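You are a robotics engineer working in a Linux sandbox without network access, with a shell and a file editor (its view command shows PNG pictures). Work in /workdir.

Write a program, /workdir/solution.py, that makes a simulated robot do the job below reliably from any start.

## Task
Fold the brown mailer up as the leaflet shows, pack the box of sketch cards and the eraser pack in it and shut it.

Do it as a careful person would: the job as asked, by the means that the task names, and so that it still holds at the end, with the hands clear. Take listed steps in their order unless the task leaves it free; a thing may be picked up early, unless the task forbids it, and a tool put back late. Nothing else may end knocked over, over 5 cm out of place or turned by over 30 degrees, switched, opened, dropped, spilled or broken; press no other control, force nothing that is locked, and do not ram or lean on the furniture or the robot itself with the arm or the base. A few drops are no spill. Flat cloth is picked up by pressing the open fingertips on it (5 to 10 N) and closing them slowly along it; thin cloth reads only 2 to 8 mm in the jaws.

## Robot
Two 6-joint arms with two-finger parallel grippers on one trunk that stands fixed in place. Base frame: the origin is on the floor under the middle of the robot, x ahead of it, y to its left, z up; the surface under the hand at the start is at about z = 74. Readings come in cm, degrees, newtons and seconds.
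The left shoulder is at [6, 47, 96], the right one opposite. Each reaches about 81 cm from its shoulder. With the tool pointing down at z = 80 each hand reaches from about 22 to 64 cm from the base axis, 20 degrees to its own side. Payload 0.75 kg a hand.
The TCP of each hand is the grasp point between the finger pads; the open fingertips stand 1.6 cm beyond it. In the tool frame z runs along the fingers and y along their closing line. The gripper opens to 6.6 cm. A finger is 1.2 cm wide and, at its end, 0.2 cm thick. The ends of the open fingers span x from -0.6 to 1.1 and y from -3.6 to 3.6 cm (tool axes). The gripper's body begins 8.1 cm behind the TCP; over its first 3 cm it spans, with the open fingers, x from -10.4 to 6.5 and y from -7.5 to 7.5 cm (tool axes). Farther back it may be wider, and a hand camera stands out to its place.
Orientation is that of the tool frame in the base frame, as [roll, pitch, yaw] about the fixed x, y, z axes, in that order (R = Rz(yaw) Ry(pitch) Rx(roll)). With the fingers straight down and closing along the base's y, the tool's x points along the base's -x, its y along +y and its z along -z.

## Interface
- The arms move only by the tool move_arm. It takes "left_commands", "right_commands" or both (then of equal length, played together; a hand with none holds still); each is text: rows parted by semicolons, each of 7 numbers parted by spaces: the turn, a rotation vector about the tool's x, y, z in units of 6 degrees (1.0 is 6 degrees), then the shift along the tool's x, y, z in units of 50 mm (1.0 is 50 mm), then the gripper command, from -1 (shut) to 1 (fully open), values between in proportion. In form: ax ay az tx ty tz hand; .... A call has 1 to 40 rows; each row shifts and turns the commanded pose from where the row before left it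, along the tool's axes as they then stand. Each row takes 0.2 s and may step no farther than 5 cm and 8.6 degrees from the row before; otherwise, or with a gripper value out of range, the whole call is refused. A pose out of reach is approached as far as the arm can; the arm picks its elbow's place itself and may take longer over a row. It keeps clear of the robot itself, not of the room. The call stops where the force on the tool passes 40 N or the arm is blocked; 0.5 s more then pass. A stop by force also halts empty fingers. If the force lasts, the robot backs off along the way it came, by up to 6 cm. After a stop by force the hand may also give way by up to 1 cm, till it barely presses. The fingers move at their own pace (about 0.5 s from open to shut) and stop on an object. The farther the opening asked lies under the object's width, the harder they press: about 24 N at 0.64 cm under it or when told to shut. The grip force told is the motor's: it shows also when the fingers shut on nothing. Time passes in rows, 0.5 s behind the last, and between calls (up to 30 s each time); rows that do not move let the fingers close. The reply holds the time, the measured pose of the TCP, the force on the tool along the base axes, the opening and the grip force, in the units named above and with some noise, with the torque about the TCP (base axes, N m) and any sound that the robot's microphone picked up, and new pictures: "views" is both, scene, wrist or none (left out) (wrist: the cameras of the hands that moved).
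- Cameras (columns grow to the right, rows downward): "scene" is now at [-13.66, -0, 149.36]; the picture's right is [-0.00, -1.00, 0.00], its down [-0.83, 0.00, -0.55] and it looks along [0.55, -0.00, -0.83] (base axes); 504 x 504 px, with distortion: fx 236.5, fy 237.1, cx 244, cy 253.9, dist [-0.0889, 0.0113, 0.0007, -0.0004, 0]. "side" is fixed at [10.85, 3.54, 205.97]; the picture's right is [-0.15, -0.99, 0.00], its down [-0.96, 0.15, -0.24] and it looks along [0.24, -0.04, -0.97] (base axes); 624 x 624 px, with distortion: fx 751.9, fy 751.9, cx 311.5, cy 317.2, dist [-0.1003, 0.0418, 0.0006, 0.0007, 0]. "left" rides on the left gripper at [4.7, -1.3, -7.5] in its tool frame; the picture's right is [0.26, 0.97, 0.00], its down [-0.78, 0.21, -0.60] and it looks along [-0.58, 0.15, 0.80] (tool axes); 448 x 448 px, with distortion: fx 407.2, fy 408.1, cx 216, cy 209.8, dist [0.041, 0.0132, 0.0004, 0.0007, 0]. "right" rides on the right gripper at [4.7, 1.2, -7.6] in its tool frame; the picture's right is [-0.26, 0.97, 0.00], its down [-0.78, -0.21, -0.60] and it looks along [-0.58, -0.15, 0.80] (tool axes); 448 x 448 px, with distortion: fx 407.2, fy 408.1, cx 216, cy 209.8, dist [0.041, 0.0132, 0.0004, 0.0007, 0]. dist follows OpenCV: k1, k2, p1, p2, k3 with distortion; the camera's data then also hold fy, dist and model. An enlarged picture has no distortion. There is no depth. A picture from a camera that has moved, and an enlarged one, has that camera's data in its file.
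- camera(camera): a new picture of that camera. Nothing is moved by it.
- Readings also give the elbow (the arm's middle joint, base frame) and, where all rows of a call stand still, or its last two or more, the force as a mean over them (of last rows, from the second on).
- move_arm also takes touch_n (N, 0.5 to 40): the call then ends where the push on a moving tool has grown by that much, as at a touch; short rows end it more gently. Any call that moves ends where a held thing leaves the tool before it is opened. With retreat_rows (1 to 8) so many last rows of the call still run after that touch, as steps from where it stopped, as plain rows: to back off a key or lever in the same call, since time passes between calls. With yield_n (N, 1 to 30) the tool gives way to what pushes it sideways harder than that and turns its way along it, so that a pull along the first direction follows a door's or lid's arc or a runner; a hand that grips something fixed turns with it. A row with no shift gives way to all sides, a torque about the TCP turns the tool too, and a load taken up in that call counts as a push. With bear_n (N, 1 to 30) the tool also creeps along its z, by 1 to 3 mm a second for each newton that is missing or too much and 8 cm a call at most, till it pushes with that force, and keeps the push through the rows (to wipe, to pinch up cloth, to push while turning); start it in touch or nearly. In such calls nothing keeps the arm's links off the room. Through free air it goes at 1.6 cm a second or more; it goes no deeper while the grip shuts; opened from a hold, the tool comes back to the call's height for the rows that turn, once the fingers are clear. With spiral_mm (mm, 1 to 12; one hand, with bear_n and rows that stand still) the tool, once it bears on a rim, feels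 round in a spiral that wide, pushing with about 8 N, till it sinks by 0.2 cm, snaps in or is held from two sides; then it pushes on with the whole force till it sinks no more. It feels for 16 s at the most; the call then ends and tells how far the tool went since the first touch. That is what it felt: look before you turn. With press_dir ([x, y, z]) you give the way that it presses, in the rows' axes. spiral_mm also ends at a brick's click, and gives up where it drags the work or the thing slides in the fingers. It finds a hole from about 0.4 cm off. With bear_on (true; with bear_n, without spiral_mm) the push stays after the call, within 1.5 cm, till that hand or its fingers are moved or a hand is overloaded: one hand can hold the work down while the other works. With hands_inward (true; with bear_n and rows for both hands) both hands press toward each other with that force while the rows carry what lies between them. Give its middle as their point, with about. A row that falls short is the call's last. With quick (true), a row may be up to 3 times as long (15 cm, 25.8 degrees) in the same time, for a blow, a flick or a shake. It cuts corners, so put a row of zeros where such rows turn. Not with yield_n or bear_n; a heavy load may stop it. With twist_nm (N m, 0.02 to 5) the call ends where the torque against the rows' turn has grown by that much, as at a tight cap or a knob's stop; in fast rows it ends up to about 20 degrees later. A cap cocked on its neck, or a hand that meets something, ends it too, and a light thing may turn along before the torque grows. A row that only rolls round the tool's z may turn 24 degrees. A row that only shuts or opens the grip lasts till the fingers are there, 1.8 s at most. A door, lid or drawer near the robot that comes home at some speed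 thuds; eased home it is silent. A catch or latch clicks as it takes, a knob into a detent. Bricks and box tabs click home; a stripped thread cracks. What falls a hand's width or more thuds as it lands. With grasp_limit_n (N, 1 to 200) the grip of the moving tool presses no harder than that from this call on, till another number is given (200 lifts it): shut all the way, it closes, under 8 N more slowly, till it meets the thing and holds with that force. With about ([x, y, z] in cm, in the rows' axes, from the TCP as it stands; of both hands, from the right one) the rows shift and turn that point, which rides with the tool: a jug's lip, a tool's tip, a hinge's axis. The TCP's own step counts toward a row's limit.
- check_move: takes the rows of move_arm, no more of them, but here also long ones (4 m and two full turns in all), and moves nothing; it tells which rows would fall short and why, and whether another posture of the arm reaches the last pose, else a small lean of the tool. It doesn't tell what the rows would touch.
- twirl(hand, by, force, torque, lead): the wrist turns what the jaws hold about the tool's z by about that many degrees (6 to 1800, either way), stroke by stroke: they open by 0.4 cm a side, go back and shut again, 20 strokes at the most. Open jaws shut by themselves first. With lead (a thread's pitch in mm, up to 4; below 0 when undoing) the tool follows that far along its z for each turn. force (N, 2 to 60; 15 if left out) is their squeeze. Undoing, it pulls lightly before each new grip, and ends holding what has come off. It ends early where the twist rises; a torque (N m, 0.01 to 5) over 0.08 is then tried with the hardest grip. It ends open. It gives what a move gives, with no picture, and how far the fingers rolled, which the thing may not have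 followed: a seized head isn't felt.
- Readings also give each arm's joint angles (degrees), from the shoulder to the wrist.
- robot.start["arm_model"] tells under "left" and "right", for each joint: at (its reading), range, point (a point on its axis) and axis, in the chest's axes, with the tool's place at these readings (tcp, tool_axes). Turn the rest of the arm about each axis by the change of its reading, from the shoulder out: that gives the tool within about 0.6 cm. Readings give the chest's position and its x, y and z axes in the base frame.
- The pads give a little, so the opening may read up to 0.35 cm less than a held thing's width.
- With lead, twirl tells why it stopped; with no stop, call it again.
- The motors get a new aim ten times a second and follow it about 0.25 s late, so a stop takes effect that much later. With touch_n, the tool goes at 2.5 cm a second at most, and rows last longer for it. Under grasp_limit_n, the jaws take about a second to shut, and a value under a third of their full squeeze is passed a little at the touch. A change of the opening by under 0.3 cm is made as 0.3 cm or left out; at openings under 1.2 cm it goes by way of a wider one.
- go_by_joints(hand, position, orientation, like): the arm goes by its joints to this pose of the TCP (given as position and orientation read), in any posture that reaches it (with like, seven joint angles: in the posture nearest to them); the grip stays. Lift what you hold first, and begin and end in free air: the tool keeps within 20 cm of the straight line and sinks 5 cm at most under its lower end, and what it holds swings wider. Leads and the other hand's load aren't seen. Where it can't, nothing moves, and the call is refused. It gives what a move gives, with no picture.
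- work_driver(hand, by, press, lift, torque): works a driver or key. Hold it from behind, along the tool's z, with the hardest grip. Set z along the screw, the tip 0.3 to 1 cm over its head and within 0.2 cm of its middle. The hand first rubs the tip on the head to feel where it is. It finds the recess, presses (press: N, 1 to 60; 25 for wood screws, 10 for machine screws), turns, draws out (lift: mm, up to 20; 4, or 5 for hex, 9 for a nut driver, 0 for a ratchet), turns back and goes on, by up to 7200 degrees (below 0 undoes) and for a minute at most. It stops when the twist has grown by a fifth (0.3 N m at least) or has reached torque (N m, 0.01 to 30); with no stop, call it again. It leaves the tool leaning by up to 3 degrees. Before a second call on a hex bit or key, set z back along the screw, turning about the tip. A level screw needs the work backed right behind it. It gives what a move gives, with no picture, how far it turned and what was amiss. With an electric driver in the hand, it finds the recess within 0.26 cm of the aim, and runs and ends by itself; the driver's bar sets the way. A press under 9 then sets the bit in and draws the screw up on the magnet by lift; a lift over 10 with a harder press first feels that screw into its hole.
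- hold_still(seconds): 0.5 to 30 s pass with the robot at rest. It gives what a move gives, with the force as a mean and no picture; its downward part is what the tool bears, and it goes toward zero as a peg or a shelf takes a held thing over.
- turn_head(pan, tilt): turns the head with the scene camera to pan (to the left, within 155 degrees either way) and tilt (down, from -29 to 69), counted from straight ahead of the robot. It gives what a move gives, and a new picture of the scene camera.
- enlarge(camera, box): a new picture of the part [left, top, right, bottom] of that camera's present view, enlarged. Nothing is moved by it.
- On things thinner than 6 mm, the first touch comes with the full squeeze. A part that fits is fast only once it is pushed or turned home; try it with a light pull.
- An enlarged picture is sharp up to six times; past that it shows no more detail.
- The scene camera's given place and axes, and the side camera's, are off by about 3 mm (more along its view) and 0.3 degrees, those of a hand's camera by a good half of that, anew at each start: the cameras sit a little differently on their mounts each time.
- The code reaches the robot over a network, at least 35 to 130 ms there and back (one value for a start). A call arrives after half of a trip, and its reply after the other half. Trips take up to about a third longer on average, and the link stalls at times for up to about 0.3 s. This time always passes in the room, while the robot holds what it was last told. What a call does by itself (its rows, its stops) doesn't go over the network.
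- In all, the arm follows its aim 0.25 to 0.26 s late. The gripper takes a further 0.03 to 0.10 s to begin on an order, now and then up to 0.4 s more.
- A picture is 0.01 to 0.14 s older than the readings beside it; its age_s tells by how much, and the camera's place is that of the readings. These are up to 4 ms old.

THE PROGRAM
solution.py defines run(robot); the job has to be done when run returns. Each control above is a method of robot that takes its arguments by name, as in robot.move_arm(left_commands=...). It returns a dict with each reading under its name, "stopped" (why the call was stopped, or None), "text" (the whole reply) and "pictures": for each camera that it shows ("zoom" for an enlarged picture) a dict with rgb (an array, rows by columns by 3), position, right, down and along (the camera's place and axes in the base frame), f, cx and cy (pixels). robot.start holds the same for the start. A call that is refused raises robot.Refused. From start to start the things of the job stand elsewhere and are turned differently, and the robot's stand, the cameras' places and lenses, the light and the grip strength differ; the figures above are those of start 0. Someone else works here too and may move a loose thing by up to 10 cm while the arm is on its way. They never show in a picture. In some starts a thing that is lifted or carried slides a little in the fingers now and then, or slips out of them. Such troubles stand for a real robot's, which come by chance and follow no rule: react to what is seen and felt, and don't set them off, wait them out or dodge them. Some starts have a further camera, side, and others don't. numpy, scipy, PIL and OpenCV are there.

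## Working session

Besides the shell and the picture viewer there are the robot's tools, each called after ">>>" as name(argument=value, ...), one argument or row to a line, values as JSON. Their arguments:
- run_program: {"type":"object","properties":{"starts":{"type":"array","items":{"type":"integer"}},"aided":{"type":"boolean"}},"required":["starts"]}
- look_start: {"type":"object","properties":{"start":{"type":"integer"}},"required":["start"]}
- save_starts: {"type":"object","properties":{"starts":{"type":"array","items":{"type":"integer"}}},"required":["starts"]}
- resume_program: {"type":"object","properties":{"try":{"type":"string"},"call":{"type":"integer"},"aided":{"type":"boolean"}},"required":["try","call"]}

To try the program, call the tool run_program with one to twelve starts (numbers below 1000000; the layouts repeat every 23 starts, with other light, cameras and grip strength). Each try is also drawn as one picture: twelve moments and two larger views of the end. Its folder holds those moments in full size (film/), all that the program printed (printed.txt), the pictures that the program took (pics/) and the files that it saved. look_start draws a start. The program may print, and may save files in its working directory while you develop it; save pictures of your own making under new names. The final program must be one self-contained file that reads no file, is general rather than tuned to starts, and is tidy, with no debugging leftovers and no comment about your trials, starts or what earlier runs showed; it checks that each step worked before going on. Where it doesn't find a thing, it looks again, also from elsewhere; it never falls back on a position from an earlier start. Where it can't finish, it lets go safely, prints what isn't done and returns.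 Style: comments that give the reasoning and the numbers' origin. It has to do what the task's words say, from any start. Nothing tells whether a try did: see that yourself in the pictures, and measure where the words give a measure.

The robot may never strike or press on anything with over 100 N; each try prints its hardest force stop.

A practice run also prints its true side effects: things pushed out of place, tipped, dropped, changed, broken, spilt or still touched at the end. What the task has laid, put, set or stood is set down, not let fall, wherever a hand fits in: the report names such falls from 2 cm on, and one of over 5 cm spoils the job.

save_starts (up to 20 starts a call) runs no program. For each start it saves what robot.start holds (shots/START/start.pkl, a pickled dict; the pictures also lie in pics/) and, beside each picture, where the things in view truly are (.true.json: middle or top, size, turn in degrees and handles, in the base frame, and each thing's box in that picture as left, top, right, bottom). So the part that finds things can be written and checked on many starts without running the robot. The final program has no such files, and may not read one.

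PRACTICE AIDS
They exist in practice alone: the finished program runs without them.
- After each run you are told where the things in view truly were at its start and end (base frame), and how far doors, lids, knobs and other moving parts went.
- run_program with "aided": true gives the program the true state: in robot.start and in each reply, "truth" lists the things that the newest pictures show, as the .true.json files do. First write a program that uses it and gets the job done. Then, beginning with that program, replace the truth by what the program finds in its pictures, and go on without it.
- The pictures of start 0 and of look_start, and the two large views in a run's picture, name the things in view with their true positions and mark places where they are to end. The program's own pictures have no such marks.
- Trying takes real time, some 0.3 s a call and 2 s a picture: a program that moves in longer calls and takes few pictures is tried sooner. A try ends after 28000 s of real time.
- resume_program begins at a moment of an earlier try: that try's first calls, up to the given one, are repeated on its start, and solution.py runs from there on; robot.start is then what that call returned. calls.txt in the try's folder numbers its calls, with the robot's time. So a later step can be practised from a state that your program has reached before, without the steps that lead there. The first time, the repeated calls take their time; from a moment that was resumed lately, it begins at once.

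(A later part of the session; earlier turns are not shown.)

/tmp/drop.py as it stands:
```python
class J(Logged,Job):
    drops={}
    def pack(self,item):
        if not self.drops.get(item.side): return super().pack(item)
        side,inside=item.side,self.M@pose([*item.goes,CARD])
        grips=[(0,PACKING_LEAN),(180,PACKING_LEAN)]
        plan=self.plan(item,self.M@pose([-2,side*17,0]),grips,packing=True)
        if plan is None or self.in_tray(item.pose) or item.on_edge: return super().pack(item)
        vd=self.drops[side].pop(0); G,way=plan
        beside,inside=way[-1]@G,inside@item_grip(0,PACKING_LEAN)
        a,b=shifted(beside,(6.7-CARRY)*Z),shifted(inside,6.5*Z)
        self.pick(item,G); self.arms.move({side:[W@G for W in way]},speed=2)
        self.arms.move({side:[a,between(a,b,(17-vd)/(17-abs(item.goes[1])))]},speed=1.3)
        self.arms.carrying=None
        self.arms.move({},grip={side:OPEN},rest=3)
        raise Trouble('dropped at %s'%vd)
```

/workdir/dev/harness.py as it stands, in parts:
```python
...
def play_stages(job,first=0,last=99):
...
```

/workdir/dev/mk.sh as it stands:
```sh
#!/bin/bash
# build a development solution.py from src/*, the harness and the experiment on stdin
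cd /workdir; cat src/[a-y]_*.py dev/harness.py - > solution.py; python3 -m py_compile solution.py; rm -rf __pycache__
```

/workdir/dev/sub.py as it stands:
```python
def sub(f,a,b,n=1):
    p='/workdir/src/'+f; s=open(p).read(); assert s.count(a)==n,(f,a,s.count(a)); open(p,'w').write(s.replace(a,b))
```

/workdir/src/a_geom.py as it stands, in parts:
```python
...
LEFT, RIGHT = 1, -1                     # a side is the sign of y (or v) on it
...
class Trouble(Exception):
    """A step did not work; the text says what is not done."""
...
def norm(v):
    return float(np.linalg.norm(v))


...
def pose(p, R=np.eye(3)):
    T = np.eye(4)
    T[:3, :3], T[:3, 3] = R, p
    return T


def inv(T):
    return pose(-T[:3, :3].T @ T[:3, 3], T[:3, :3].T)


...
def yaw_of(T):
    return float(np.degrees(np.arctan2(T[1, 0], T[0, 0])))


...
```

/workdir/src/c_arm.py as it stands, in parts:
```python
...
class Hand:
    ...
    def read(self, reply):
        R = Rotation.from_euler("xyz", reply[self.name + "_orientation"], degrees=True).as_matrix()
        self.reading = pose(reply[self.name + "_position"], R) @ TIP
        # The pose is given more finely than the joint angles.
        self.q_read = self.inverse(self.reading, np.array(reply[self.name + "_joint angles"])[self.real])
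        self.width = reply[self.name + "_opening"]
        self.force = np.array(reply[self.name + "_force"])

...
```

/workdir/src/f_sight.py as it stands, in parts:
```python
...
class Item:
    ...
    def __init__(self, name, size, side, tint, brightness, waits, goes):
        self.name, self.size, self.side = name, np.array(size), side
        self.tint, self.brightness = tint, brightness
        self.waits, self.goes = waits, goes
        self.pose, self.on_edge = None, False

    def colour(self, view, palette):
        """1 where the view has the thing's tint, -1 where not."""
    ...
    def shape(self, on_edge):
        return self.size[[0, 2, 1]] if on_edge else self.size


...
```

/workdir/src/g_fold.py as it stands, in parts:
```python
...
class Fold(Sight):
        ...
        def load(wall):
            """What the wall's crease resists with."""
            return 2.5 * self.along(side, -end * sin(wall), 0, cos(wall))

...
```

```bash
cd /workdir; grep -v "withdraw\|leave:\|>> taken\|keys" runs/063_start23/log.txt | cut -c1-170 | head -70
```

```text
==== stage 9
FIND the box of sketch cards (49.68 -43.04 -24.3) in M (9.89 -37.38 -24.3)  true (49.83 -43.28 -24.3) tilt 0
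  #242 come:902<pick | r 9.6 -37.8 5.8 lag 0.6 0.3 0.2 F 0 1 1 o6.60
CLOSE (0.27 -0.23 -0.3)
  #245 pick:1622<pack | r 9.8 -37.8 2.6 lag 0.3 0.1 -0.0 F 1 -1 2 o6.60
  #246 pick:1624<pack | r 10.1 -37.7 0.8 lag 0.3 0.1 0.0 F -4 -1 2 o6.60
  #247 pick:1627<pack | r 10.1 -37.7 0.7 lag 0.2 0.1 0.1 F -4 -0 2 o5.55
  #248 pack:2167<pack_item | r -1.9 -17.0 2.1 lag -0.1 0.0 -0.1 F 2 3 -5 o5.55
  #249 pack:2168<pack_item | r -0.6 -8.4 7.4 lag -0.0 0.1 0.1 F -3 -4 -1 o5.55
  #250 pack:2170<pack_item | r -0.6 -8.3 7.4 lag -0.0 0.0 0.1 F -2 -3 1 o6.60
!! Looking again, as dropped at 8.3.
LOOK #256 t688 (39.89 -5.66 -0.2) err (-0.15 0.01 0.1) tilt 0 misfit [0.0] 
FIND the box of sketch cards (38.85 -9.32 0.0) in M (-1.02 -3.67 0.2)  true (38.92 -9.32 -0.3) tilt 180
  #259 come:902<slide | r -3.5 -6.5 5.7 lag 0.1 0.2 0.2 F -2 -1 2 o0.00
!! Looking again, as the box of sketch cards has been moved.
LOOK #267 t704 (39.86 -5.66 -0.2) err (-0.18 0.01 0.1) tilt 0 misfit [0.0] 
FIND the box of sketch cards (38.85 -9.32 0.0) in M (-0.99 -3.67 0.2)  true (38.92 -9.32 -0.3) tilt 180
  #270 come:902<slide | r -3.4 -6.8 5.5 lag 0.1 0.4 0.3 F -0 -1 2 o0.00
!! Looking again, as the box of sketch cards has been moved.
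LOOK #278 t721 (39.86 -5.66 -0.2) err (-0.18 0.01 0.1) tilt 0 misfit [0.0] 
FIND the box of sketch cards (38.79 -9.34 -0.0) in M (-1.05 -3.68 0.2)  true (38.92 -9.32 -0.3) tilt 180
  #281 come:902<slide | r -3.6 -6.3 5.8 lag 0.2 -0.0 0.1 F 1 -1 1 o0.00
!! Looking again, as the box of sketch cards has been moved.
LOOK #289 t738 (39.86 -5.66 -0.2) err (-0.18 0.01 0.1) tilt 0 misfit [0.0] 
FIND the box of sketch cards (38.85 -9.32 0.0) in M (-0.99 -3.67 0.2)  true (38.92 -9.32 -0.3) tilt 180
  #292 come:902<slide | r -3.6 -6.3 5.7 lag 0.3 -0.1 0.2 F -0 0 2 o0.00
!! Looking again, as the box of sketch cards has been moved.
LOOK #300 t754 (39.86 -5.66 -0.2) err (-0.18 0.01 0.1) tilt 0 misfit [0.0] 
FIND the box of sketch cards (38.85 -9.32 0.0) in M (-0.99 -3.67 0.2)  true (38.92 -9.32 -0.3) tilt 180
  #303 come:902<slide | r -3.3 -6.4 5.9 lag -0.0 0.1 -0.1 F 1 -0 2 o0.00
!! Looking again, as the box of sketch cards has been moved.
LOOK #311 t771 (39.86 -5.66 -0.2) err (-0.18 0.01 0.1) tilt 0 misfit [0.0] 
FIND the box of sketch cards (38.81 -9.34 180.0) in M (-1.03 -3.68 -179.8)  true (38.92 -9.32 -0.3) tilt 180
  #314 come:902<slide | r -3.4 -6.4 6.1 lag 0.0 0.0 -0.2 F -0 -0 1 o0.00
!! Looking again, as the box of sketch cards has been moved.
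LOOK #322 t787 (39.86 -5.66 -0.2) err (-0.18 0.01 0.1) tilt 0 misfit [0.0] 
FIND the box of sketch cards (38.85 -9.32 0.0) in M (-0.99 -3.67 0.2)  true (38.92 -9.32 -0.3) tilt 180
!! NOT DONE: a step did not work in 7 tries
```

```bash
cd /workdir; python3 - <<'EOF'
exec(open('/workdir/dev/sub.py').read())
sub('f_sight.py','''        self.pose, self.on_edge = None, False
''','''        self.pose, self.on_edge = None, False
        self.missed_at = None           # where a hand's camera last failed to see it
''')
sub('f_sight.py','''        if score < 0.4 * item.shape(item.on_edge)[:2].prod() or norm(A[:3, 3] - item.pose[:3, 3]) > 2 \\
                or abs(yaw_of(inv(item.pose) @ A)) > 15:
            raise Trouble("%s has been moved" % item.name)
        return A
''','''        if score > 0.4 * item.shape(item.on_edge)[:2].prod() and norm(A[:3, 3] - item.pose[:3, 3]) < 2 \\
                and abs(yaw_of(inv(item.pose) @ A)) < 15:
            return A
        if item.missed_at is not None and norm(item.missed_at - item.pose[:3, 3]) < 0.7:
            return item.pose            # the scene camera has found it there again: a wall hides it from the hand
        item.missed_at = item.pose[:3, 3]
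        raise Trouble("%s is not where it was seen" % item.name)
''')
EOF
(cat /tmp/drop.py; cat <<'EOF'
def run(robot):
    job=load(robot,J,'061_start23','s8'); job.drops={RIGHT:[8.3],LEFT:[9.1]}; play_stages(job,9,10)
EOF
) | dev/mk.sh
```

```text
(no output)
```

>>> resume_program(
  try="061_start23",
  call=239,
  aided=true,
)

```text
start 23: the program ran to its end; ended at 860 s after 117 calls; force stops 0; side effects: sketch cards was dropped, not set down; box of sketch cards was let fall 6 cm into its place; picture: runs/064_start23/film.png
truly, at the start (base frame, cm): brown mailer middle [31.8, -3.1, 74.1], turned -107.0 degrees; box of sketch cards middle [51.7, -25.3, 74.9], turned 31.0 degrees; brown mailer inside top [32.2, -3.2, 74.3], turned -107.0 degrees; eraser pack middle [53.6, 14.7, 74.9], turned -160.0 degrees; brown mailer left outer wall middle [35.3, 8.4, 74.1], turned to -0.0 degrees (shut 90.0, open 0.0); brown mailer left wall top middle [36.1, 11.2, 74.1], turned to 0.0 degrees (shut 90.0, open 0.0); brown mailer left inner wall middle [37.0, 14.0, 74.1], turned to 0.0 degrees (shut 90.0, open 0.0); brown mailer left front ear middle [27.1, 10.4, 74.1], turned to -0.0 degrees (shut 90.0, open 0.0); brown mailer left back ear middle [43.2, 5.5, 74.1], turned to 0.0 degrees (shut 90.0, open 0.0); brown mailer right back ear middle [36.5, -16.7, 74.1], turned to 0.0 degrees (shut 90.0, open 0.0); brown mailer right inner wall middle [26.6, -20.3, 74.1], turned to 0.0 degrees (shut 90.0, open 0.0); brown mailer front wall middle [23.6, -0.7, 74.1], turned to 0.0 degrees (shut 90.0, open 0.0); brown mailer right lid wing middle [45.3, -17.8, 74.1], turned to 0.0 degrees (shut 90.0, open 0.0); brown mailer right wall top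 middle [27.5, -17.5, 74.1], turned to 0.0 degrees (shut 90.0, open 0.0); brown mailer back wall middle [40.0, -5.6, 74.1], turned to -0.0 degrees (shut 90.0, open 0.0); brown mailer right outer wall middle [28.3, -14.6, 74.1], turned to -0.0 degrees (shut 90.0, open 0.0)
truly, at the end (base frame, cm): brown mailer middle [40.3, -4.6, 74.1], turned -89.0 degrees; box of sketch cards middle [39.7, -8.1, 75.2], turned 1.0 degrees; brown mailer inside top [40.7, -4.6, 74.3], turned -89.0 degrees; eraser pack middle [39.9, -0.9, 75.2], turned -180.0 degrees; brown mailer right lid wing middle [46.4, -14.6, 85.3], turned to 0.0 degrees (shut 90.0, open 0.0); brown mailer tuck flap middle [46.2, -4.5, 93.2], turned to 0.0 degrees (shut 90.0, open 0.0); brown mailer right wall top middle [40.4, -13.6, 79.5], turned to 81.8 degrees (shut 90.0, open 0.0); brown mailer right front ear middle [37.1, -13.6, 76.7], turned to 89.5 degrees (shut 90.0, open 0.0); brown mailer right outer wall middle [40.4, -13.9, 76.8], turned to 89.5 degrees (shut 90.0, open 0.0); board clip middle [45.8, 34.5, 77.9], turned -90.0 degrees; brown mailer right inner wall middle [40.4, -13.2, 76.9], turned to 97.4 degrees (shut 90.0, open 0.0); stump cup middle [34.0, 41.0, 77.0], turned -80.0 degrees; brown mailer lid middle [46.2, -4.5, 85.2], turned to 0.3 degrees (shut 90.0, open 0.0); brown mailer left lid wing middle [46.1, 5.6, 85.3], turned to 0.0 degrees (shut 90.0, open 0.0); drawing board middle [53.0, 38.5, 82.2], turned -90.0 degrees; board clip middle [45.8, 42.5, 77.9], turned -90.0 degrees
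truly, parts that move: brown mailer left outer wall turns from 90 (shut) to 0 (open) degrees: -0 at the start, -0 to 89.6 on the way, 89.6 at the end; brown mailer left wall top turns from 90 (shut) to 0 (open) degrees: 0 at the start, 0 to 79.9 on the way, 79.9 at the end; brown mailer left inner wall turns from 90 (shut) to 0 (open) degrees: 0 at the start, 0 to 99.2 on the way, 99.2 at the end; brown mailer left front ear turns from 90 (shut) to 0 (open) degrees: -0 at the start, -0 to 89.5 on the way, 89.5 at the end; brown mailer left back ear turns from 90 (shut) to 0 (open) degrees: 0 at the start, 0 to 0 on the way, 0 at the end; brown mailer right back ear turns from 90 (shut) to 0 (open) degrees: 0 at the start, 0 to 89.5 on the way, 89.5 at the end; brown mailer right inner wall turns from 90 (shut) to 0 (open) degrees: 0 at the start, 0 to 97.5 on the way, 97.4 at the end; brown mailer front wall turns from 90 (shut) to 0 (open) degrees: 0 at the start, 0 to 91 on the way, 89.5 at the end
Looking again, as dropped at 8.3.
Looking again, as the box of sketch cards is not where it was seen.
Looking again, as dropped at 9.1.
all done, t=859
```

```bash
cd /workdir; grep -v "withdraw\|leave:\|>> taken\|keys" runs/064_start23/log.txt | cut -c1-150 | tail -n +11 | head -70
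```

```text
!! Looking again, as dropped at 8.3.
LOOK #256 t688 (39.89 -5.66 -0.1) err (-0.15 0.01 0.2) tilt 0 misfit [0.0] 
FIND the box of sketch cards (38.95 -9.35 0.0) in M (-0.93 -3.69 0.1)  true (39.12 -9.42 -0.3) tilt 180
  #259 come:902<slide | r -3.4 -6.5 5.7 lag 0.1 0.1 0.1 F 0 -1 2 o0.00
!! Looking again, as the box of sketch cards is not where it was seen.
LOOK #267 t704 (39.89 -5.66 -0.2) err (-0.15 0.01 0.1) tilt 0 misfit [0.0] 
FIND the box of sketch cards (38.95 -9.35 0.0) in M (-0.93 -3.69 0.2)  true (39.12 -9.42 -0.3) tilt 180
  #270 come:902<slide | r -3.3 -6.8 5.6 lag 0.0 0.4 0.3 F -1 -1 2 o0.00
CLOSE (0.00 0.00 0.0)
  #273 slide:1668<pack | r -0.1 -3.6 2.9 lag -0.9 -0.1 -0.8 F -1 -4 16 o0.00
  #274 slide:1669<pack | r 0.9 -2.9 2.0 lag -0.5 0.5 0.0 F -4 -7 12 o0.00
LOOK #276 t719 (40.00 -5.41 0.0) err (-0.14 0.01 0.3) tilt 0 misfit [0.0] 
FIND the box of sketch cards (39.25 -9.02 0.0) in M (-0.75 -3.62 -0.0)  true (39.32 -9.12 0.7) tilt 180
  #279 come:902<slide | r -3.2 -6.3 6.0 lag 0.1 -0.0 -0.1 F 2 1 2 o0.00
CLOSE (1.00 1.50 0.3)
  #282 slide:1668<pack | r 0.0 -3.6 2.8 lag -0.7 -0.0 -0.7 F -2 -8 18 o0.00
  #283 slide:1669<pack | r 0.9 -2.9 2.0 lag -0.5 0.5 0.0 F -4 -7 13 o0.00
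LOOK #285 t732 (40.10 -5.09 0.4) err (-0.12 0.04 -0.2) tilt 0 misfit [0.0] 
FIND the box of sketch cards (39.42 -8.65 -179.4) in M (-0.70 -3.55 -179.8)  true (39.62 -8.62 0.7) tilt 180
  #288 come:902<slide | r -2.6 -4.5 6.5 lag 0.0 0.1 0.3 F -0 0 2 o0.00
CLOSE (0.20 0.00 0.6)
  #291 slide:1668<pack | r 0.0 -3.3 2.8 lag -0.7 -0.2 -0.8 F -2 -4 16 o0.00
  #292 slide:1669<pack | r 1.0 -2.8 2.3 lag -0.6 0.4 -0.2 F -4 -8 16 o0.00
LOOK #294 t747 (40.21 -4.84 0.6) err (-0.22 -0.01 0.0) tilt 0 misfit [0.0] 
FIND the box of sketch cards (39.63 -8.33 0.6) in M (-0.61 -3.49 0.0)  true (39.72 -8.32 0.7) tilt 180
saved s9 call 296 t 747.0
==== stage 10
FIND the eraser pack (27.80 27.25 -100.5) in M (-12.10 32.20 -101.0)  true (27.93 27.45 79.7) tilt 0
  #299 come:902<pick | l -12.0 32.4 6.1 lag -0.1 -0.0 -0.1 F 0 -0 2 o6.60
CLOSE (-0.25 0.00 -0.0)
  #302 pick:1626<pack | l -12.0 32.4 2.7 lag -0.1 0.1 -0.1 F -0 -0 2 o6.60
  #303 pick:1628<pack | l -12.1 32.6 0.8 lag 0.0 -0.0 0.0 F -1 -0 2 o6.60
  #304 pick:1631<pack | l -12.2 32.6 0.7 lag 0.0 -0.1 0.1 F 0 -0 3 o3.87
  #305 pack:2171<pack_item | l -2.2 17.1 1.7 lag 0.2 -0.1 0.3 F 3 -5 -4 o3.87
  #306 pack:2172<pack_item | l -1.0 9.3 7.1 lag 0.4 -0.2 0.5 F -2 5 0 o3.87
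  #307 pack:2174<pack_item | l -1.1 9.1 7.0 lag 0.5 -0.0 0.5 F -2 4 0 o6.57
!! Looking again, as dropped at 9.1.
LOOK #313 t782 (40.21 -4.84 0.5) err (-0.22 -0.01 -0.1) tilt 0 misfit [0.0] 
  #315 park:892<stand_aside | l -7.9 31.9 30.2 lag -0.0 0.0 -0.2 F -2 1 -1 o6.57 | r -8.3 -22.3 29.8 lag -0.0 0.2 0.2 F -2 -2 -2 o0.00
  #316 stand_aside:1155<search_views | l -5.9 42.0 35.3 lag -0.0 -0.1 -0.3 F 0 -0 -2 o6.57 | r -6.8 -32.4 34.9 lag 0.3 0.3 0.1 F -1 -1 -2 o0.00
  #319 park:892<find | l -8.1 32.0 30.1 lag 0.1 -0.1 -0.1 F -0 -0 1 o6.57 | r -8.4 -22.2 29.8 lag 0.0 0.1 0.2 F 1 1 2 o0.00
FIND the eraser pack (38.79 5.92 -179.1) in M (-1.33 10.77 -179.6) edge true (39.00 5.98 0.7) tilt 90
  #320 come:902<slide | l -2.4 11.3 9.0 lag 0.1 -0.1 0.1 F 0 -0 2 o0.00
CLOSE (-0.20 0.00 -1.5)
  #323 slide:1668<set_aside | l -1.3 10.9 4.2 lag -0.0 -0.1 -0.2 F -3 4 12 o0.00
  #324 slide:1669<set_aside | l -1.7 14.3 3.2 lag 0.4 -0.5 0.8 F 2 -4 -3 o0.00
LOOK #326 t802 (40.21 -4.84 0.5) err (-0.22 -0.01 -0.1) tilt 0 misfit [0.0] 
FIND the eraser pack (38.68 7.18 7.2) in M (-1.44 12.03 6.7)  true (38.81 7.29 6.7) tilt 180
  #329 come:902<pick | l -1.7 15.9 4.3 lag -0.2 -0.1 0.1 F 1 1 2 o6.59
CLOSE (0.12 0.20 -1.2)
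  #332 pick:1626<set_aside | l -1.4 12.2 2.6 lag 0.1 0.0 -0.0 F -3 3 2 o6.59
  #333 pick:1628<set_aside | l -1.3 12.1 0.9 lag 0.0 0.2 -0.1 F -3 3 2 o6.59
  #334 pick:1631<set_aside | l -1.1 12.0 0.9 lag -0.2 0.3 -0.1 F -0 1 1 o5.47
  #335 set_aside:1695<pack | l -12.3 32.4 2.1 lag -0.2 0.2 -0.1 F -3 2 0 o5.47
  #336 put:1645<set_aside | l -12.1 32.4 1.0 lag -0.3 0.2 -0.2 F -3 2 6 o5.47
  #337 put:1647<set_aside | l -12.0 32.2 0.8 lag -0.5 0.4 -0.0 F 1 -0 0 o6.57
LOOK #339 t829 (40.21 -4.84 0.6) err (-0.22 -0.01 0.0) tilt 0 misfit [0.0] 
FIND the eraser pack (27.72 27.26 79.8) in M (-12.18 32.22 79.2)  true (27.83 27.55 -100.3) tilt 180
  #342 come:902<pick | l -12.0 32.4 6.1 lag -0.2 0.0 -0.1 F 1 -0 2 o6.57
CLOSE (0.30 0.00 0.6)
  #345 pick:1626<pack | l -12.1 32.5 2.7 lag -0.0 -0.0 -0.1 F 0 -0 2 o6.57
  #346 pick:1628<pack | l -12.1 32.6 0.9 lag -0.0 -0.1 -0.1 F 1 1 1 o6.57
  #347 pick:1631<pack | l -12.1 32.6 0.8 lag -0.0 -0.1 -0.0 F -1 -0 4 o3.87
  #348 pack:1712<pack | l -2.1 17.0 1.8 lag 0.1 -0.0 0.2 F 3 -4 -2 o3.87
  #350 pack:1715<pack | l 0.0 3.6 2.1 lag 0.3 -0.2 0.5 F -1 1 2 o3.87
  #351 put:1645<pack | l 0.0 3.6 1.0 lag 0.3 -0.2 0.0 F -1 1 8 o3.87
  #352 put:1647<pack | l -0.0 3.6 0.7 lag 0.4 -0.2 0.4 F -1 2 1 o4.62
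LOOK #354 t859 (40.17 -4.69 0.3) err (-0.15 0.03 -0.2) tilt 0 misfit [0.0] 
FIND the eraser pack (39.78 -1.02 0.3) in M (-0.38 3.67 -0.0)  true (39.96 -1.02 179.7) tilt 180
saved s10 call 356 t 859.2
```

```bash
cd /workdir && ls && wc -l src/*.py && cat dev/final.sh && cat dev/mk.sh && cat dev/brief.sh
```

```text
dev
pics
runs
shots
solution.py
src
src_v1
start0
   102 src/a_geom.py
    79 src/b_model.py
   238 src/c_arm.py
   222 src/d_vision.py
   217 src/d_w_fit.py
   206 src/e_setup.py
   175 src/f_sight.py
   288 src/g_fold.py
   195 src/h_pack.py
   135 src/i_lid.py
   136 src/j_job.py
    12 src/z_run.py
  2005 total
#!/bin/bash
# build the final solution.py
cd /workdir; cat src/*.py | grep -v '^ *@noted(' > solution.py; python3 -m py_compile solution.py; rm -rf __pycache__
awk 'length>120{print FNR": "length}' solution.py; wc -l solution.py
#!/bin/bash
# build a development solution.py from src/*, the harness and the experiment on stdin
cd /workdir; cat src/[a-y]_*.py dev/harness.py - > solution.py; python3 -m py_compile solution.py; rm -rf __pycache__
#!/bin/bash
# brief.sh NNN : troubles, and looks that are far off the truth or fit badly
cd /workdir; python3 - "$1" <<'PY'
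import sys,glob,re
for d in sorted(glob.glob('runs/%s_*'%sys.argv[1])):
    L=open(d+'/log.txt').read().split('\n'); out=[]; st=''; looks=0
    for k,l in enumerate(L):
        if l.startswith('===='): st=l.split()[-1]; looks=0
        if l.startswith('M '): print('==',d[5:],l)
        if l.startswith(('!!','UNMOVED')): print('  s'+st,l[:150],'<',L[k-1].strip()[:110] if 'done' not in l else '')
        if l.startswith('LOOK'):
            looks+=1
            m=re.search(r'err \((\S+) (\S+) (\S+)\)',l); mis=eval(re.search(r'misfit (\[.*?\])',l).group(1))
            far=[x for x in re.findall(r'(\w+)=(-?\d+)/(-?\d+)',l) if abs(int(x[1])-int(x[2]))>12 and not(st=='11' and x[0][:2] in('Wg','In','FE','BE') and looks>2)]
            if m and (max(abs(float(m.group(1))),abs(float(m.group(2))))>.45 or abs(float(m.group(3)))>1.5) or len(mis)!=1 or mis[0]>10 or far or looks>{'3':4,'4':3,'5':1,'6':1,'7':2,'8':2,'9':1,'10':1,'11':3}.get(st,2): print('  s'+st,l[:170])
PY
```

```bash
cd /workdir && cat src/a_geom.py src/b_model.py src/c_arm.py
```

```text
"""Fold the brown mailer as its leaflet shows, pack the sketch cards and the eraser pack, and shut it.

The program keeps a model of the mailer: its pose on the table and the angle of each crease. Every
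motion is worked out from that model, and after every step the model is fitted to a new picture; a
step is repeated till the picture shows it done. The arms and cameras are first calibrated on the
flat blank. Heights, leans and grips of the hands are chosen so that the hand's body, its cameras and
its wrist clear the table and the other panels, within the ranges of the joints.
"""

import contextlib
import re
from functools import partial

import cv2
import numpy as np
from scipy.optimize import least_squares
from scipy.spatial.transform import Rotation

LEFT, RIGHT = 1, -1                     # a side is the sign of y (or v) on it
SIDES = (LEFT, RIGHT)
NAME = {LEFT: "left", RIGHT: "right"}
X, Y, Z = np.eye(3)
TABLE = 74.0                            # height of the table top
PLATE_X, PLATE_TOP = 18.3, 82.2         # the front edge of the robot's own plate, which the arms stand on


class Trouble(Exception):
    """A step did not work; the text says what is not done."""


# ---------------------------------------------------------------------------
# Geometry (cm and degrees; poses are 4 x 4 matrices)
# ---------------------------------------------------------------------------

def sin(a):
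    return np.sin(np.radians(a))


def cos(a):
    return np.cos(np.radians(a))


def norm(v):
    return float(np.linalg.norm(v))


def unit(v):
    return np.asarray(v, float) / norm(v)


def turn(axis, degrees):
    return cv2.Rodrigues(unit(axis) * np.radians(degrees))[0]


def turn_vector(R):
    """The rotation vector of R, in degrees."""
    return np.degrees(Rotation.from_matrix(R).as_rotvec())


def pose(p, R=np.eye(3)):
    T = np.eye(4)
    T[:3, :3], T[:3, 3] = R, p
    return T


def inv(T):
    return pose(-T[:3, :3].T @ T[:3, 3], T[:3, :3].T)


def apply(T, points):
    return np.asarray(points, float) @ T[:3, :3].T + T[:3, 3]


def about(point, R):
    """The motion that turns by R about a point."""
    return pose(point - R @ np.asarray(point, float), R)


def nudge(x, centre=np.zeros(3)):
    """A shift x[:3] with a turn by the rotation vector x[3:6] about centre."""
    R = cv2.Rodrigues(np.radians(np.asarray(x[3:6], float)))[0]
    return pose(x[:3] + centre - R @ centre, R)


def flat_pose(x, y, z, yaw):
    return pose([x, y, z], turn(Z, yaw))


def yaw_of(T):
    return float(np.degrees(np.arctan2(T[1, 0], T[0, 0])))


def shares(count):
    """The ends of count equal parts of the way from 0 to 1."""
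    return (np.arange(count) + 1) / count


def between(A, B, f):
    R = cv2.Rodrigues(np.radians(turn_vector(A[:3, :3].T @ B[:3, :3])) * f)[0]
    return pose(A[:3, 3] + (B[:3, 3] - A[:3, 3]) * f, A[:3, :3] @ R)


# ---------------------------------------------------------------------------
# The mailer. Its frame lies on the table under the middle of the floor:
# u from the front wall to the lid, v to the left, w up. The outline was
# measured in an enlarged picture of the flat blank, to about 0.3 mm.
# ---------------------------------------------------------------------------

CARD = 0.25             # thickness of the board
HALF_U = 5.9            # middle of the floor to the front and back creases
HALF_V = 9.3            # middle of the floor to the side creases
EAR_V = 9.0             # the ears' creases
WING_V = 8.27           # the lid wings' creases
TUCK_U = 22.65          # the tuck flap's crease
RIM_TOP = 5.6           # height of a finished side wall


class Panel:
    def __init__(self, parent, hinge, axis, outline):
        self.parent = parent
        self.hinge = np.array([*hinge, CARD / 2])
        self.axis = np.array(axis, float)       # positive angles fold the panel in
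        self.outline = np.array(outline, float)


def make_panels():
    """Panels by name, each after its parent; those of one side as (name, side)."""
    def both_v(half):
        return half + [(u, -v) for u, v in half[::-1]]

    def both_u(half):
        return half + [(-u, v) for u, v in half[::-1]]

    panels = {
        "floor": Panel(None, (0, 0), Z, both_v([(-HALF_U, HALF_V), (HALF_U, HALF_V)])),
        "front": Panel("floor", (-HALF_U, 0), Y, both_v(
            [(-5.9, 9.0), (-11.2, 9.0), (-11.2, 1.1), (-10.65, 0.95), (-10.25, 0.55), (-10.1, 0.01)])),
        "back": Panel("floor", (HALF_U, 0), -Y, both_v([(5.9, 9.0), (11.2, 9.0)])),
        "lid": Panel("back", (11.2, 0), -Y, both_v([(11.2, 8.27), (22.65, 8.27)])),
        "tuck": Panel("lid", (22.65, 0), -Y, both_v(
            [(22.65, 7.73), (25.14, 7.73), (25.95, 7.56), (26.67, 7.1), (27.15, 6.4), (27.33, 5.52)])),
    }
    ear = [(6.2, 9.0), (6.2, 14.02), (6.57, 14.42), (9.4, 14.42), (10.8, 11.97), (11.0, 9.0)]
    for s in SIDES:
        for name, parent, crease, outline in (
                ("outer", "floor", HALF_V, both_u([(5.9, 9.3), (6.06, 9.9), (6.06, 14.65)])),
                ("rim", ("outer", s), 14.65, both_u([(5.62, 14.65), (5.62, 15.3)])),
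                ("inner", ("rim", s), 15.3, both_u(
                    [(5.62, 15.3), (5.33, 20.35), (4.3, 20.35), (4.05, 20.66), (2.15, 20.66), (1.9, 20.35)])),
                ("front ear", "front", EAR_V, [(-u, v) for u, v in ear]),
                ("back ear", "back", EAR_V, ear),
                ("wing", "lid", WING_V,
                 [(11.45, 8.27), (11.58, 8.9), (11.97, 9.62), (12.64, 10.36), (13.7, 11.18), (14.9, 11.9),
                  (16.3, 12.56), (20.43, 12.56), (22.0, 8.27)])):
            panels[name, s] = Panel(parent, (0, s * crease), s * X, np.array(outline) * [1, s])
    return panels


PANELS = make_panels()
SLOTS = [np.array([(1.87, 8.43), (4.3, 8.43), (4.3, 8.89), (1.87, 8.89)]) * [a, b]
         for a in (1, -1) for b in (1, -1)]


def panel_frames(angles):
    """For each panel, the motion from where it lies in the flat blank to where it is folded."""
    frames = {}
    for name, panel in PANELS.items():
        frames[name] = np.eye(4) if panel.parent is None else \
            frames[panel.parent] @ about(panel.hinge, turn(panel.axis, angles.get(name, 0.0)))
    return frames


def folded(name, angles, u, v, above=0.0):
    """Where a point of a panel lies when folded; above counts from the middle of the board."""
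    return apply(panel_frames(angles)[name], [u, v, CARD / 2 + above])


def lift(outline, w):
    return np.c_[outline, np.full(len(outline), w)]


# ---------------------------------------------------------------------------
# The arms
# ---------------------------------------------------------------------------

TIP = pose([0.25, 0.0, 1.55])   # the middle of the fingertips, in the tool frame
OPEN = 6.6
DOWN = np.diag([-1.0, 1.0, -1.0])
# Measured on the arms: friction leaves each joint so many degrees behind its aim,
# the arm's weight puts it off by so many more, and it gives one radian to so many N m.
JOINT_LAG = np.array([0.28, 0.66, 0.45, 0.13, 0.12, 0.35])
JOINT_SAG = np.array([0.0, -0.6, 0.1, 0.0, -0.3, 0.0])
JOINT_STIFFNESS = np.array([65, 230, 220, 20, 95, 8])


def aim(side, out=0.0, back=0.0, spin=0.0):
    """A hand's orientation, mirrored for the right hand.

    From fingers down and closing along v, the hand spins about the vertical
    (at -90 the fingers close along u and the hand camera looks inward). Then
    the wrist leans back (to +u) and out (to the hand's own side).
    """
    return turn(X, -side * out) @ turn(Y, back) @ turn(Z, side * spin) @ DOWN


def mirrored(side, T):
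    """The pose for either hand that matches the left hand's pose T."""
    return np.diag([1, side, 1, 1]) @ T @ np.diag([1, side, 1, 1])


def shifted(T, by):
    return pose(by) @ T


class Hand:
    """One arm. Its poses are those of the fingertips' middle, where they truly are."""

    def __init__(self, side, start):
        self.side, self.name = side, NAME[side]
        model = start["arm_model"][self.name]
        chest = pose(start["chest position"], np.array(start["chest axes"]).T)
        # The model lists seven joints, of which one has no axis.
        self.real = [k for k, axis in enumerate(model["axis"]) if norm(axis) > 0.5]
        self.at = np.array(model["at"])[self.real]
        self.limits = np.array(model["range"])[self.real]
        self.points = apply(chest, model["point"])[self.real]
        self.axes = np.array([unit(model["axis"][k]) for k in self.real]) @ chest[:3, :3].T
        tool = Rotation.from_matrix(np.array(model["tool_axes"]).T).as_matrix()
        self.home = chest @ pose(model["tcp"], tool) @ TIP
        self.offsets = np.zeros(6)      # true joint angles minus their readings
        self.mount = np.eye(4)          # the hand camera's true pose in the frame of its given one
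        self.opening = start[self.name + "_opening"]
        self.sag = JOINT_SAG.copy()
        self.read(start)
        self.adopt(self.forward(self.q_read + self.sag))

    def forward(self, q, jacobian=False):
        T, axes, points = np.eye(4), [], []
        for axis, point, angle in zip(self.axes, self.points, q - self.at):
            axes.append(T[:3, :3] @ axis)
            points.append(apply(T, point))
            T = T @ about(point, turn(axis, angle))
        T = T @ self.home
        if not jacobian:
            return T
        return T, np.vstack([np.cross(axes, T[:3, 3] - np.array(points)).T, np.array(axes).T])

    def inverse(self, goal, q):
        """The joint angles near q that reach goal, or come closest (damped Newton steps)."""
        weight = np.array([1, 1, 1, 20, 20, 20])        # a radian counts as the hand's length
        for _ in range(60):
            T, J = self.forward(q, True)
            miss = weight * np.r_[goal[:3, 3] - T[:3, 3], np.radians(turn_vector(goal[:3, :3] @ T[:3, :3].T))]
            if norm(miss) < 1e-3:
                break
            J = J * weight[:, None]
            step = np.linalg.solve(J.T @ J + (0.02 + norm(miss)) * np.eye(6), J.T @ miss)
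            q = q + np.degrees(step) * min(1.0, 0.3 / np.abs(step).max())
        return q

    def posture(self, goal):
        """The joint angles for goal that lie within the joints' ranges, with the wrist bent down."""
        q = self.q_goal + self.offsets
        for f in shares(4):
            q = self.inverse(between(self.goal, goal, f), q)
        if q[4] < 0:
            q = q * [1, 1, 1, 1, -1, 1] + [0, 0, 0, 180, 0, 180]
        return self.inverse(goal, (q + 180) % 360 - 180)

    def swing(self, goal):
        """Waypoints to goal, on a straight line, that turn the hand the way round that its joints allow."""
        start, first, last = self.goal, self.q_goal + self.offsets, self.posture(goal)
        count = int(np.abs(last - first).max() / 25) + 1
        return [pose(between(start, goal, f)[:3, 3], self.forward(first + (last - first) * f)[:3, :3])
                for f in shares(count)]

    def read(self, reply):
        R = Rotation.from_euler("xyz", reply[self.name + "_orientation"], degrees=True).as_matrix()
        self.reading = pose(reply[self.name + "_position"], R) @ TIP
        # The pose is given more finely than the joint angles.
        self.q_read = self.inverse(self.reading, np.array(reply[self.name + "_joint angles"])[self.real])
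        self.width = reply[self.name + "_opening"]
        self.force = np.array(reply[self.name + "_force"])

    def adopt(self, sent):
        """Go on from the present pose; sent is the pose that the robot takes for commanded."""
        self.sent, self.q_goal = sent, self.q_read
        self.way, self.push = np.zeros(6), np.zeros(3)

    @property
    def now(self):
        return self.forward(self.q_read + self.offsets)

    @property
    def goal(self):
        return self.forward(self.q_goal + self.offsets)

    @property
    def lag(self):
        """From where the fingertips are to where they are meant to be."""
        return self.goal[:3, 3] - self.now[:3, 3]

    def command(self, goal, opening, push):
        """The pose to ask for, so that the fingertips get to goal and push with a force there.

        Each joint is aimed ahead by its friction, its sag and its share of the push.
        """
        q = self.inverse(goal, self.q_goal + self.offsets) - self.offsets
        self.way = np.clip(self.way + (q - self.q_goal) / 0.1, -1, 1)       # the way each joint last turned
        torques = push @ self.forward(q + self.offsets, True)[1][:3] / 100
        self.q_goal, self.opening, self.push = q, opening, push
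        return self.forward(q + self.sag + JOINT_LAG * self.way + np.degrees(torques / JOINT_STIFFNESS))


def row(A, B, opening):
    """The row of move_arm that takes the fingertips from A to B."""
    step = TIP @ inv(A) @ B @ inv(TIP)
    return [*turn_vector(step[:3, :3]) / 6, *step[:3, 3] / 5, np.clip(2 * opening / OPEN - 1, -1, 1)]


def split(starts, aims):
    """Add aims (for each hand a pose and an opening) in between, as a row may span 5 cm and 8.6 degrees."""
    parted = []
    for ends in aims:
        rows = [row(A, *end) for A, end in zip(starts, ends)]
        parts = 1 + int(max(max(norm(r[:3]) / 1.4, norm(r[3:6]) / 0.97) for r in rows))
        parted += [[(between(A, B, f), opening) for A, (B, opening) in zip(starts, ends)] for f in shares(parts)]
        starts = [B for B, _ in ends]
    return parted


def finger(T, opening, way):
    """The hand's pose that puts one finger, the one on the side of the direction way, at T."""
    return T @ pose([0, -np.sign(T[:3, 1] @ way) * opening / 2, 0])


class Arms:
    """Both arms, moved together."""

    def __init__(self, robot):
        self.robot = robot
        self.hands = {s: Hand(s, robot.start) for s in SIDES}
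        self.carrying = None            # the side of a hand that carries a thing

    def __getitem__(self, side):
        return self.hands[side]

    def move(self, paths, grip=None, push=None, speed=3.5, rest=0, free=False, **options):
        """Move the hands through their waypoints together, by up to speed cm a row.

        paths gives each moving side a pose or a list of them. grip gives sides the
        opening, and push the force that they are to exert, as one value or one for
        each waypoint; both last till they are changed. After a move that ends free,
        what is left of the miss is taken for sag.
        """
        def listed(value):
            return value if isinstance(value, list) else [value]

        grip, push = grip or {}, push or {}
        sides = [s for s in SIDES if s in paths or s in grip or s in push]
        tracks = {s: [[self[s].goal] + listed(paths.get(s, [])), [self[s].push] + listed(push.get(s, [])),
                      [self[s].opening] + listed(grip.get(s, []))] for s in sides}
        rows = {s: [] for s in sides}
        for k in range(max(2, *(len(p) for s in sides for p in tracks[s])) - 1):
            ends = {s: [p[min(i, len(p) - 1)] for p in tracks[s] for i in (k, k + 1)] for s in sides}
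            # A row takes at most 6 N more push, 2.5 cm of the jaws' way (their own pace) and 6.5 degrees of turn.
            count = max(max(norm(B[:3, 3] - A[:3, 3]) / speed, norm(G - F) / 6, abs(b - a) / 2.5,
                            norm(turn_vector(A[:3, :3].T @ B[:3, :3])) / min(6.5, 8 * speed))
                        for A, B, F, G, a, b in ends.values())
            count = max(1, int(np.ceil(count - 1e-6)))
            for s, (A, B, F, G, a, b) in ends.items():
                rows[s] += [(between(A, B, f), a + (b - a) * f, F + (G - F) * f) for f in shares(count)]
        reply = self.play({s: r + r[-1:] * (rest + free) for s, r in rows.items()}, options)
        for s in sides if free else ():
            self[s].sag = self[s].sag + 0.4 * np.clip(self[s].q_goal - self[s].q_read, -0.6, 0.6)
        return reply

    def play(self, stages, options):
        """Send stages (pose, opening, push) as rows, 40 to a call."""
        sides = list(stages)
        aims = [[(self[s].command(*stage[k]), stage[k][1]) for k, s in enumerate(sides)]
                for stage in zip(*stages.values())]
        for _ in range(60):
            aims = split([self[s].sent for s in sides], aims)
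            batch, commands = aims[:40], {}
            for k, s in enumerate(sides):
                starts = [self[s].sent] + [r[k][0] for r in batch]
                commands[NAME[s] + "_commands"] = "; ".join(
                    " ".join("%.5f" % n for n in row(A, *r[k])) for A, r in zip(starts, batch))
            try:
                reply = self.robot.move_arm(**commands, **options)
            except self.robot.Refused as refusal:
                for s in sides:
                    self[s].adopt(self[s].sent)
                raise Trouble("a move was refused: %s" % refusal)
            for hand in self.hands.values():
                hand.read(reply)
            why = reply["stopped"] or ""
            # Card that springs off a finger ends the call as a lost load does; the rows go on from there.
            sprung = re.match(r"stopped in row (\d+).*left the tool", why)
            for k, s in enumerate(sides):
                self[s].sent = self[s].reading if why else batch[-1][k][0]
            short = [text for key, text in reply.items() if key.startswith(("left hand", "right hand"))]
            if short or why and (self.carrying or not sprung):
                for s in sides:
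                    self[s].adopt(self[s].reading)
                raise Trouble("a move was cut short: %s" % (why or short[0]))
            aims = aims[int(sprung.group(1)) - 1 if sprung else 40:]
            if not aims:
                return reply
        raise Trouble("a move was stopped again and again")

    def settle(self):
        """A stop may leave the commanded poses elsewhere than noted; in free air the miss shows where."""
        for hand in self.hands.values():
            if norm(hand.lag) > 0.6:
                hand.adopt(hand.forward(hand.q_read + hand.sag))
```

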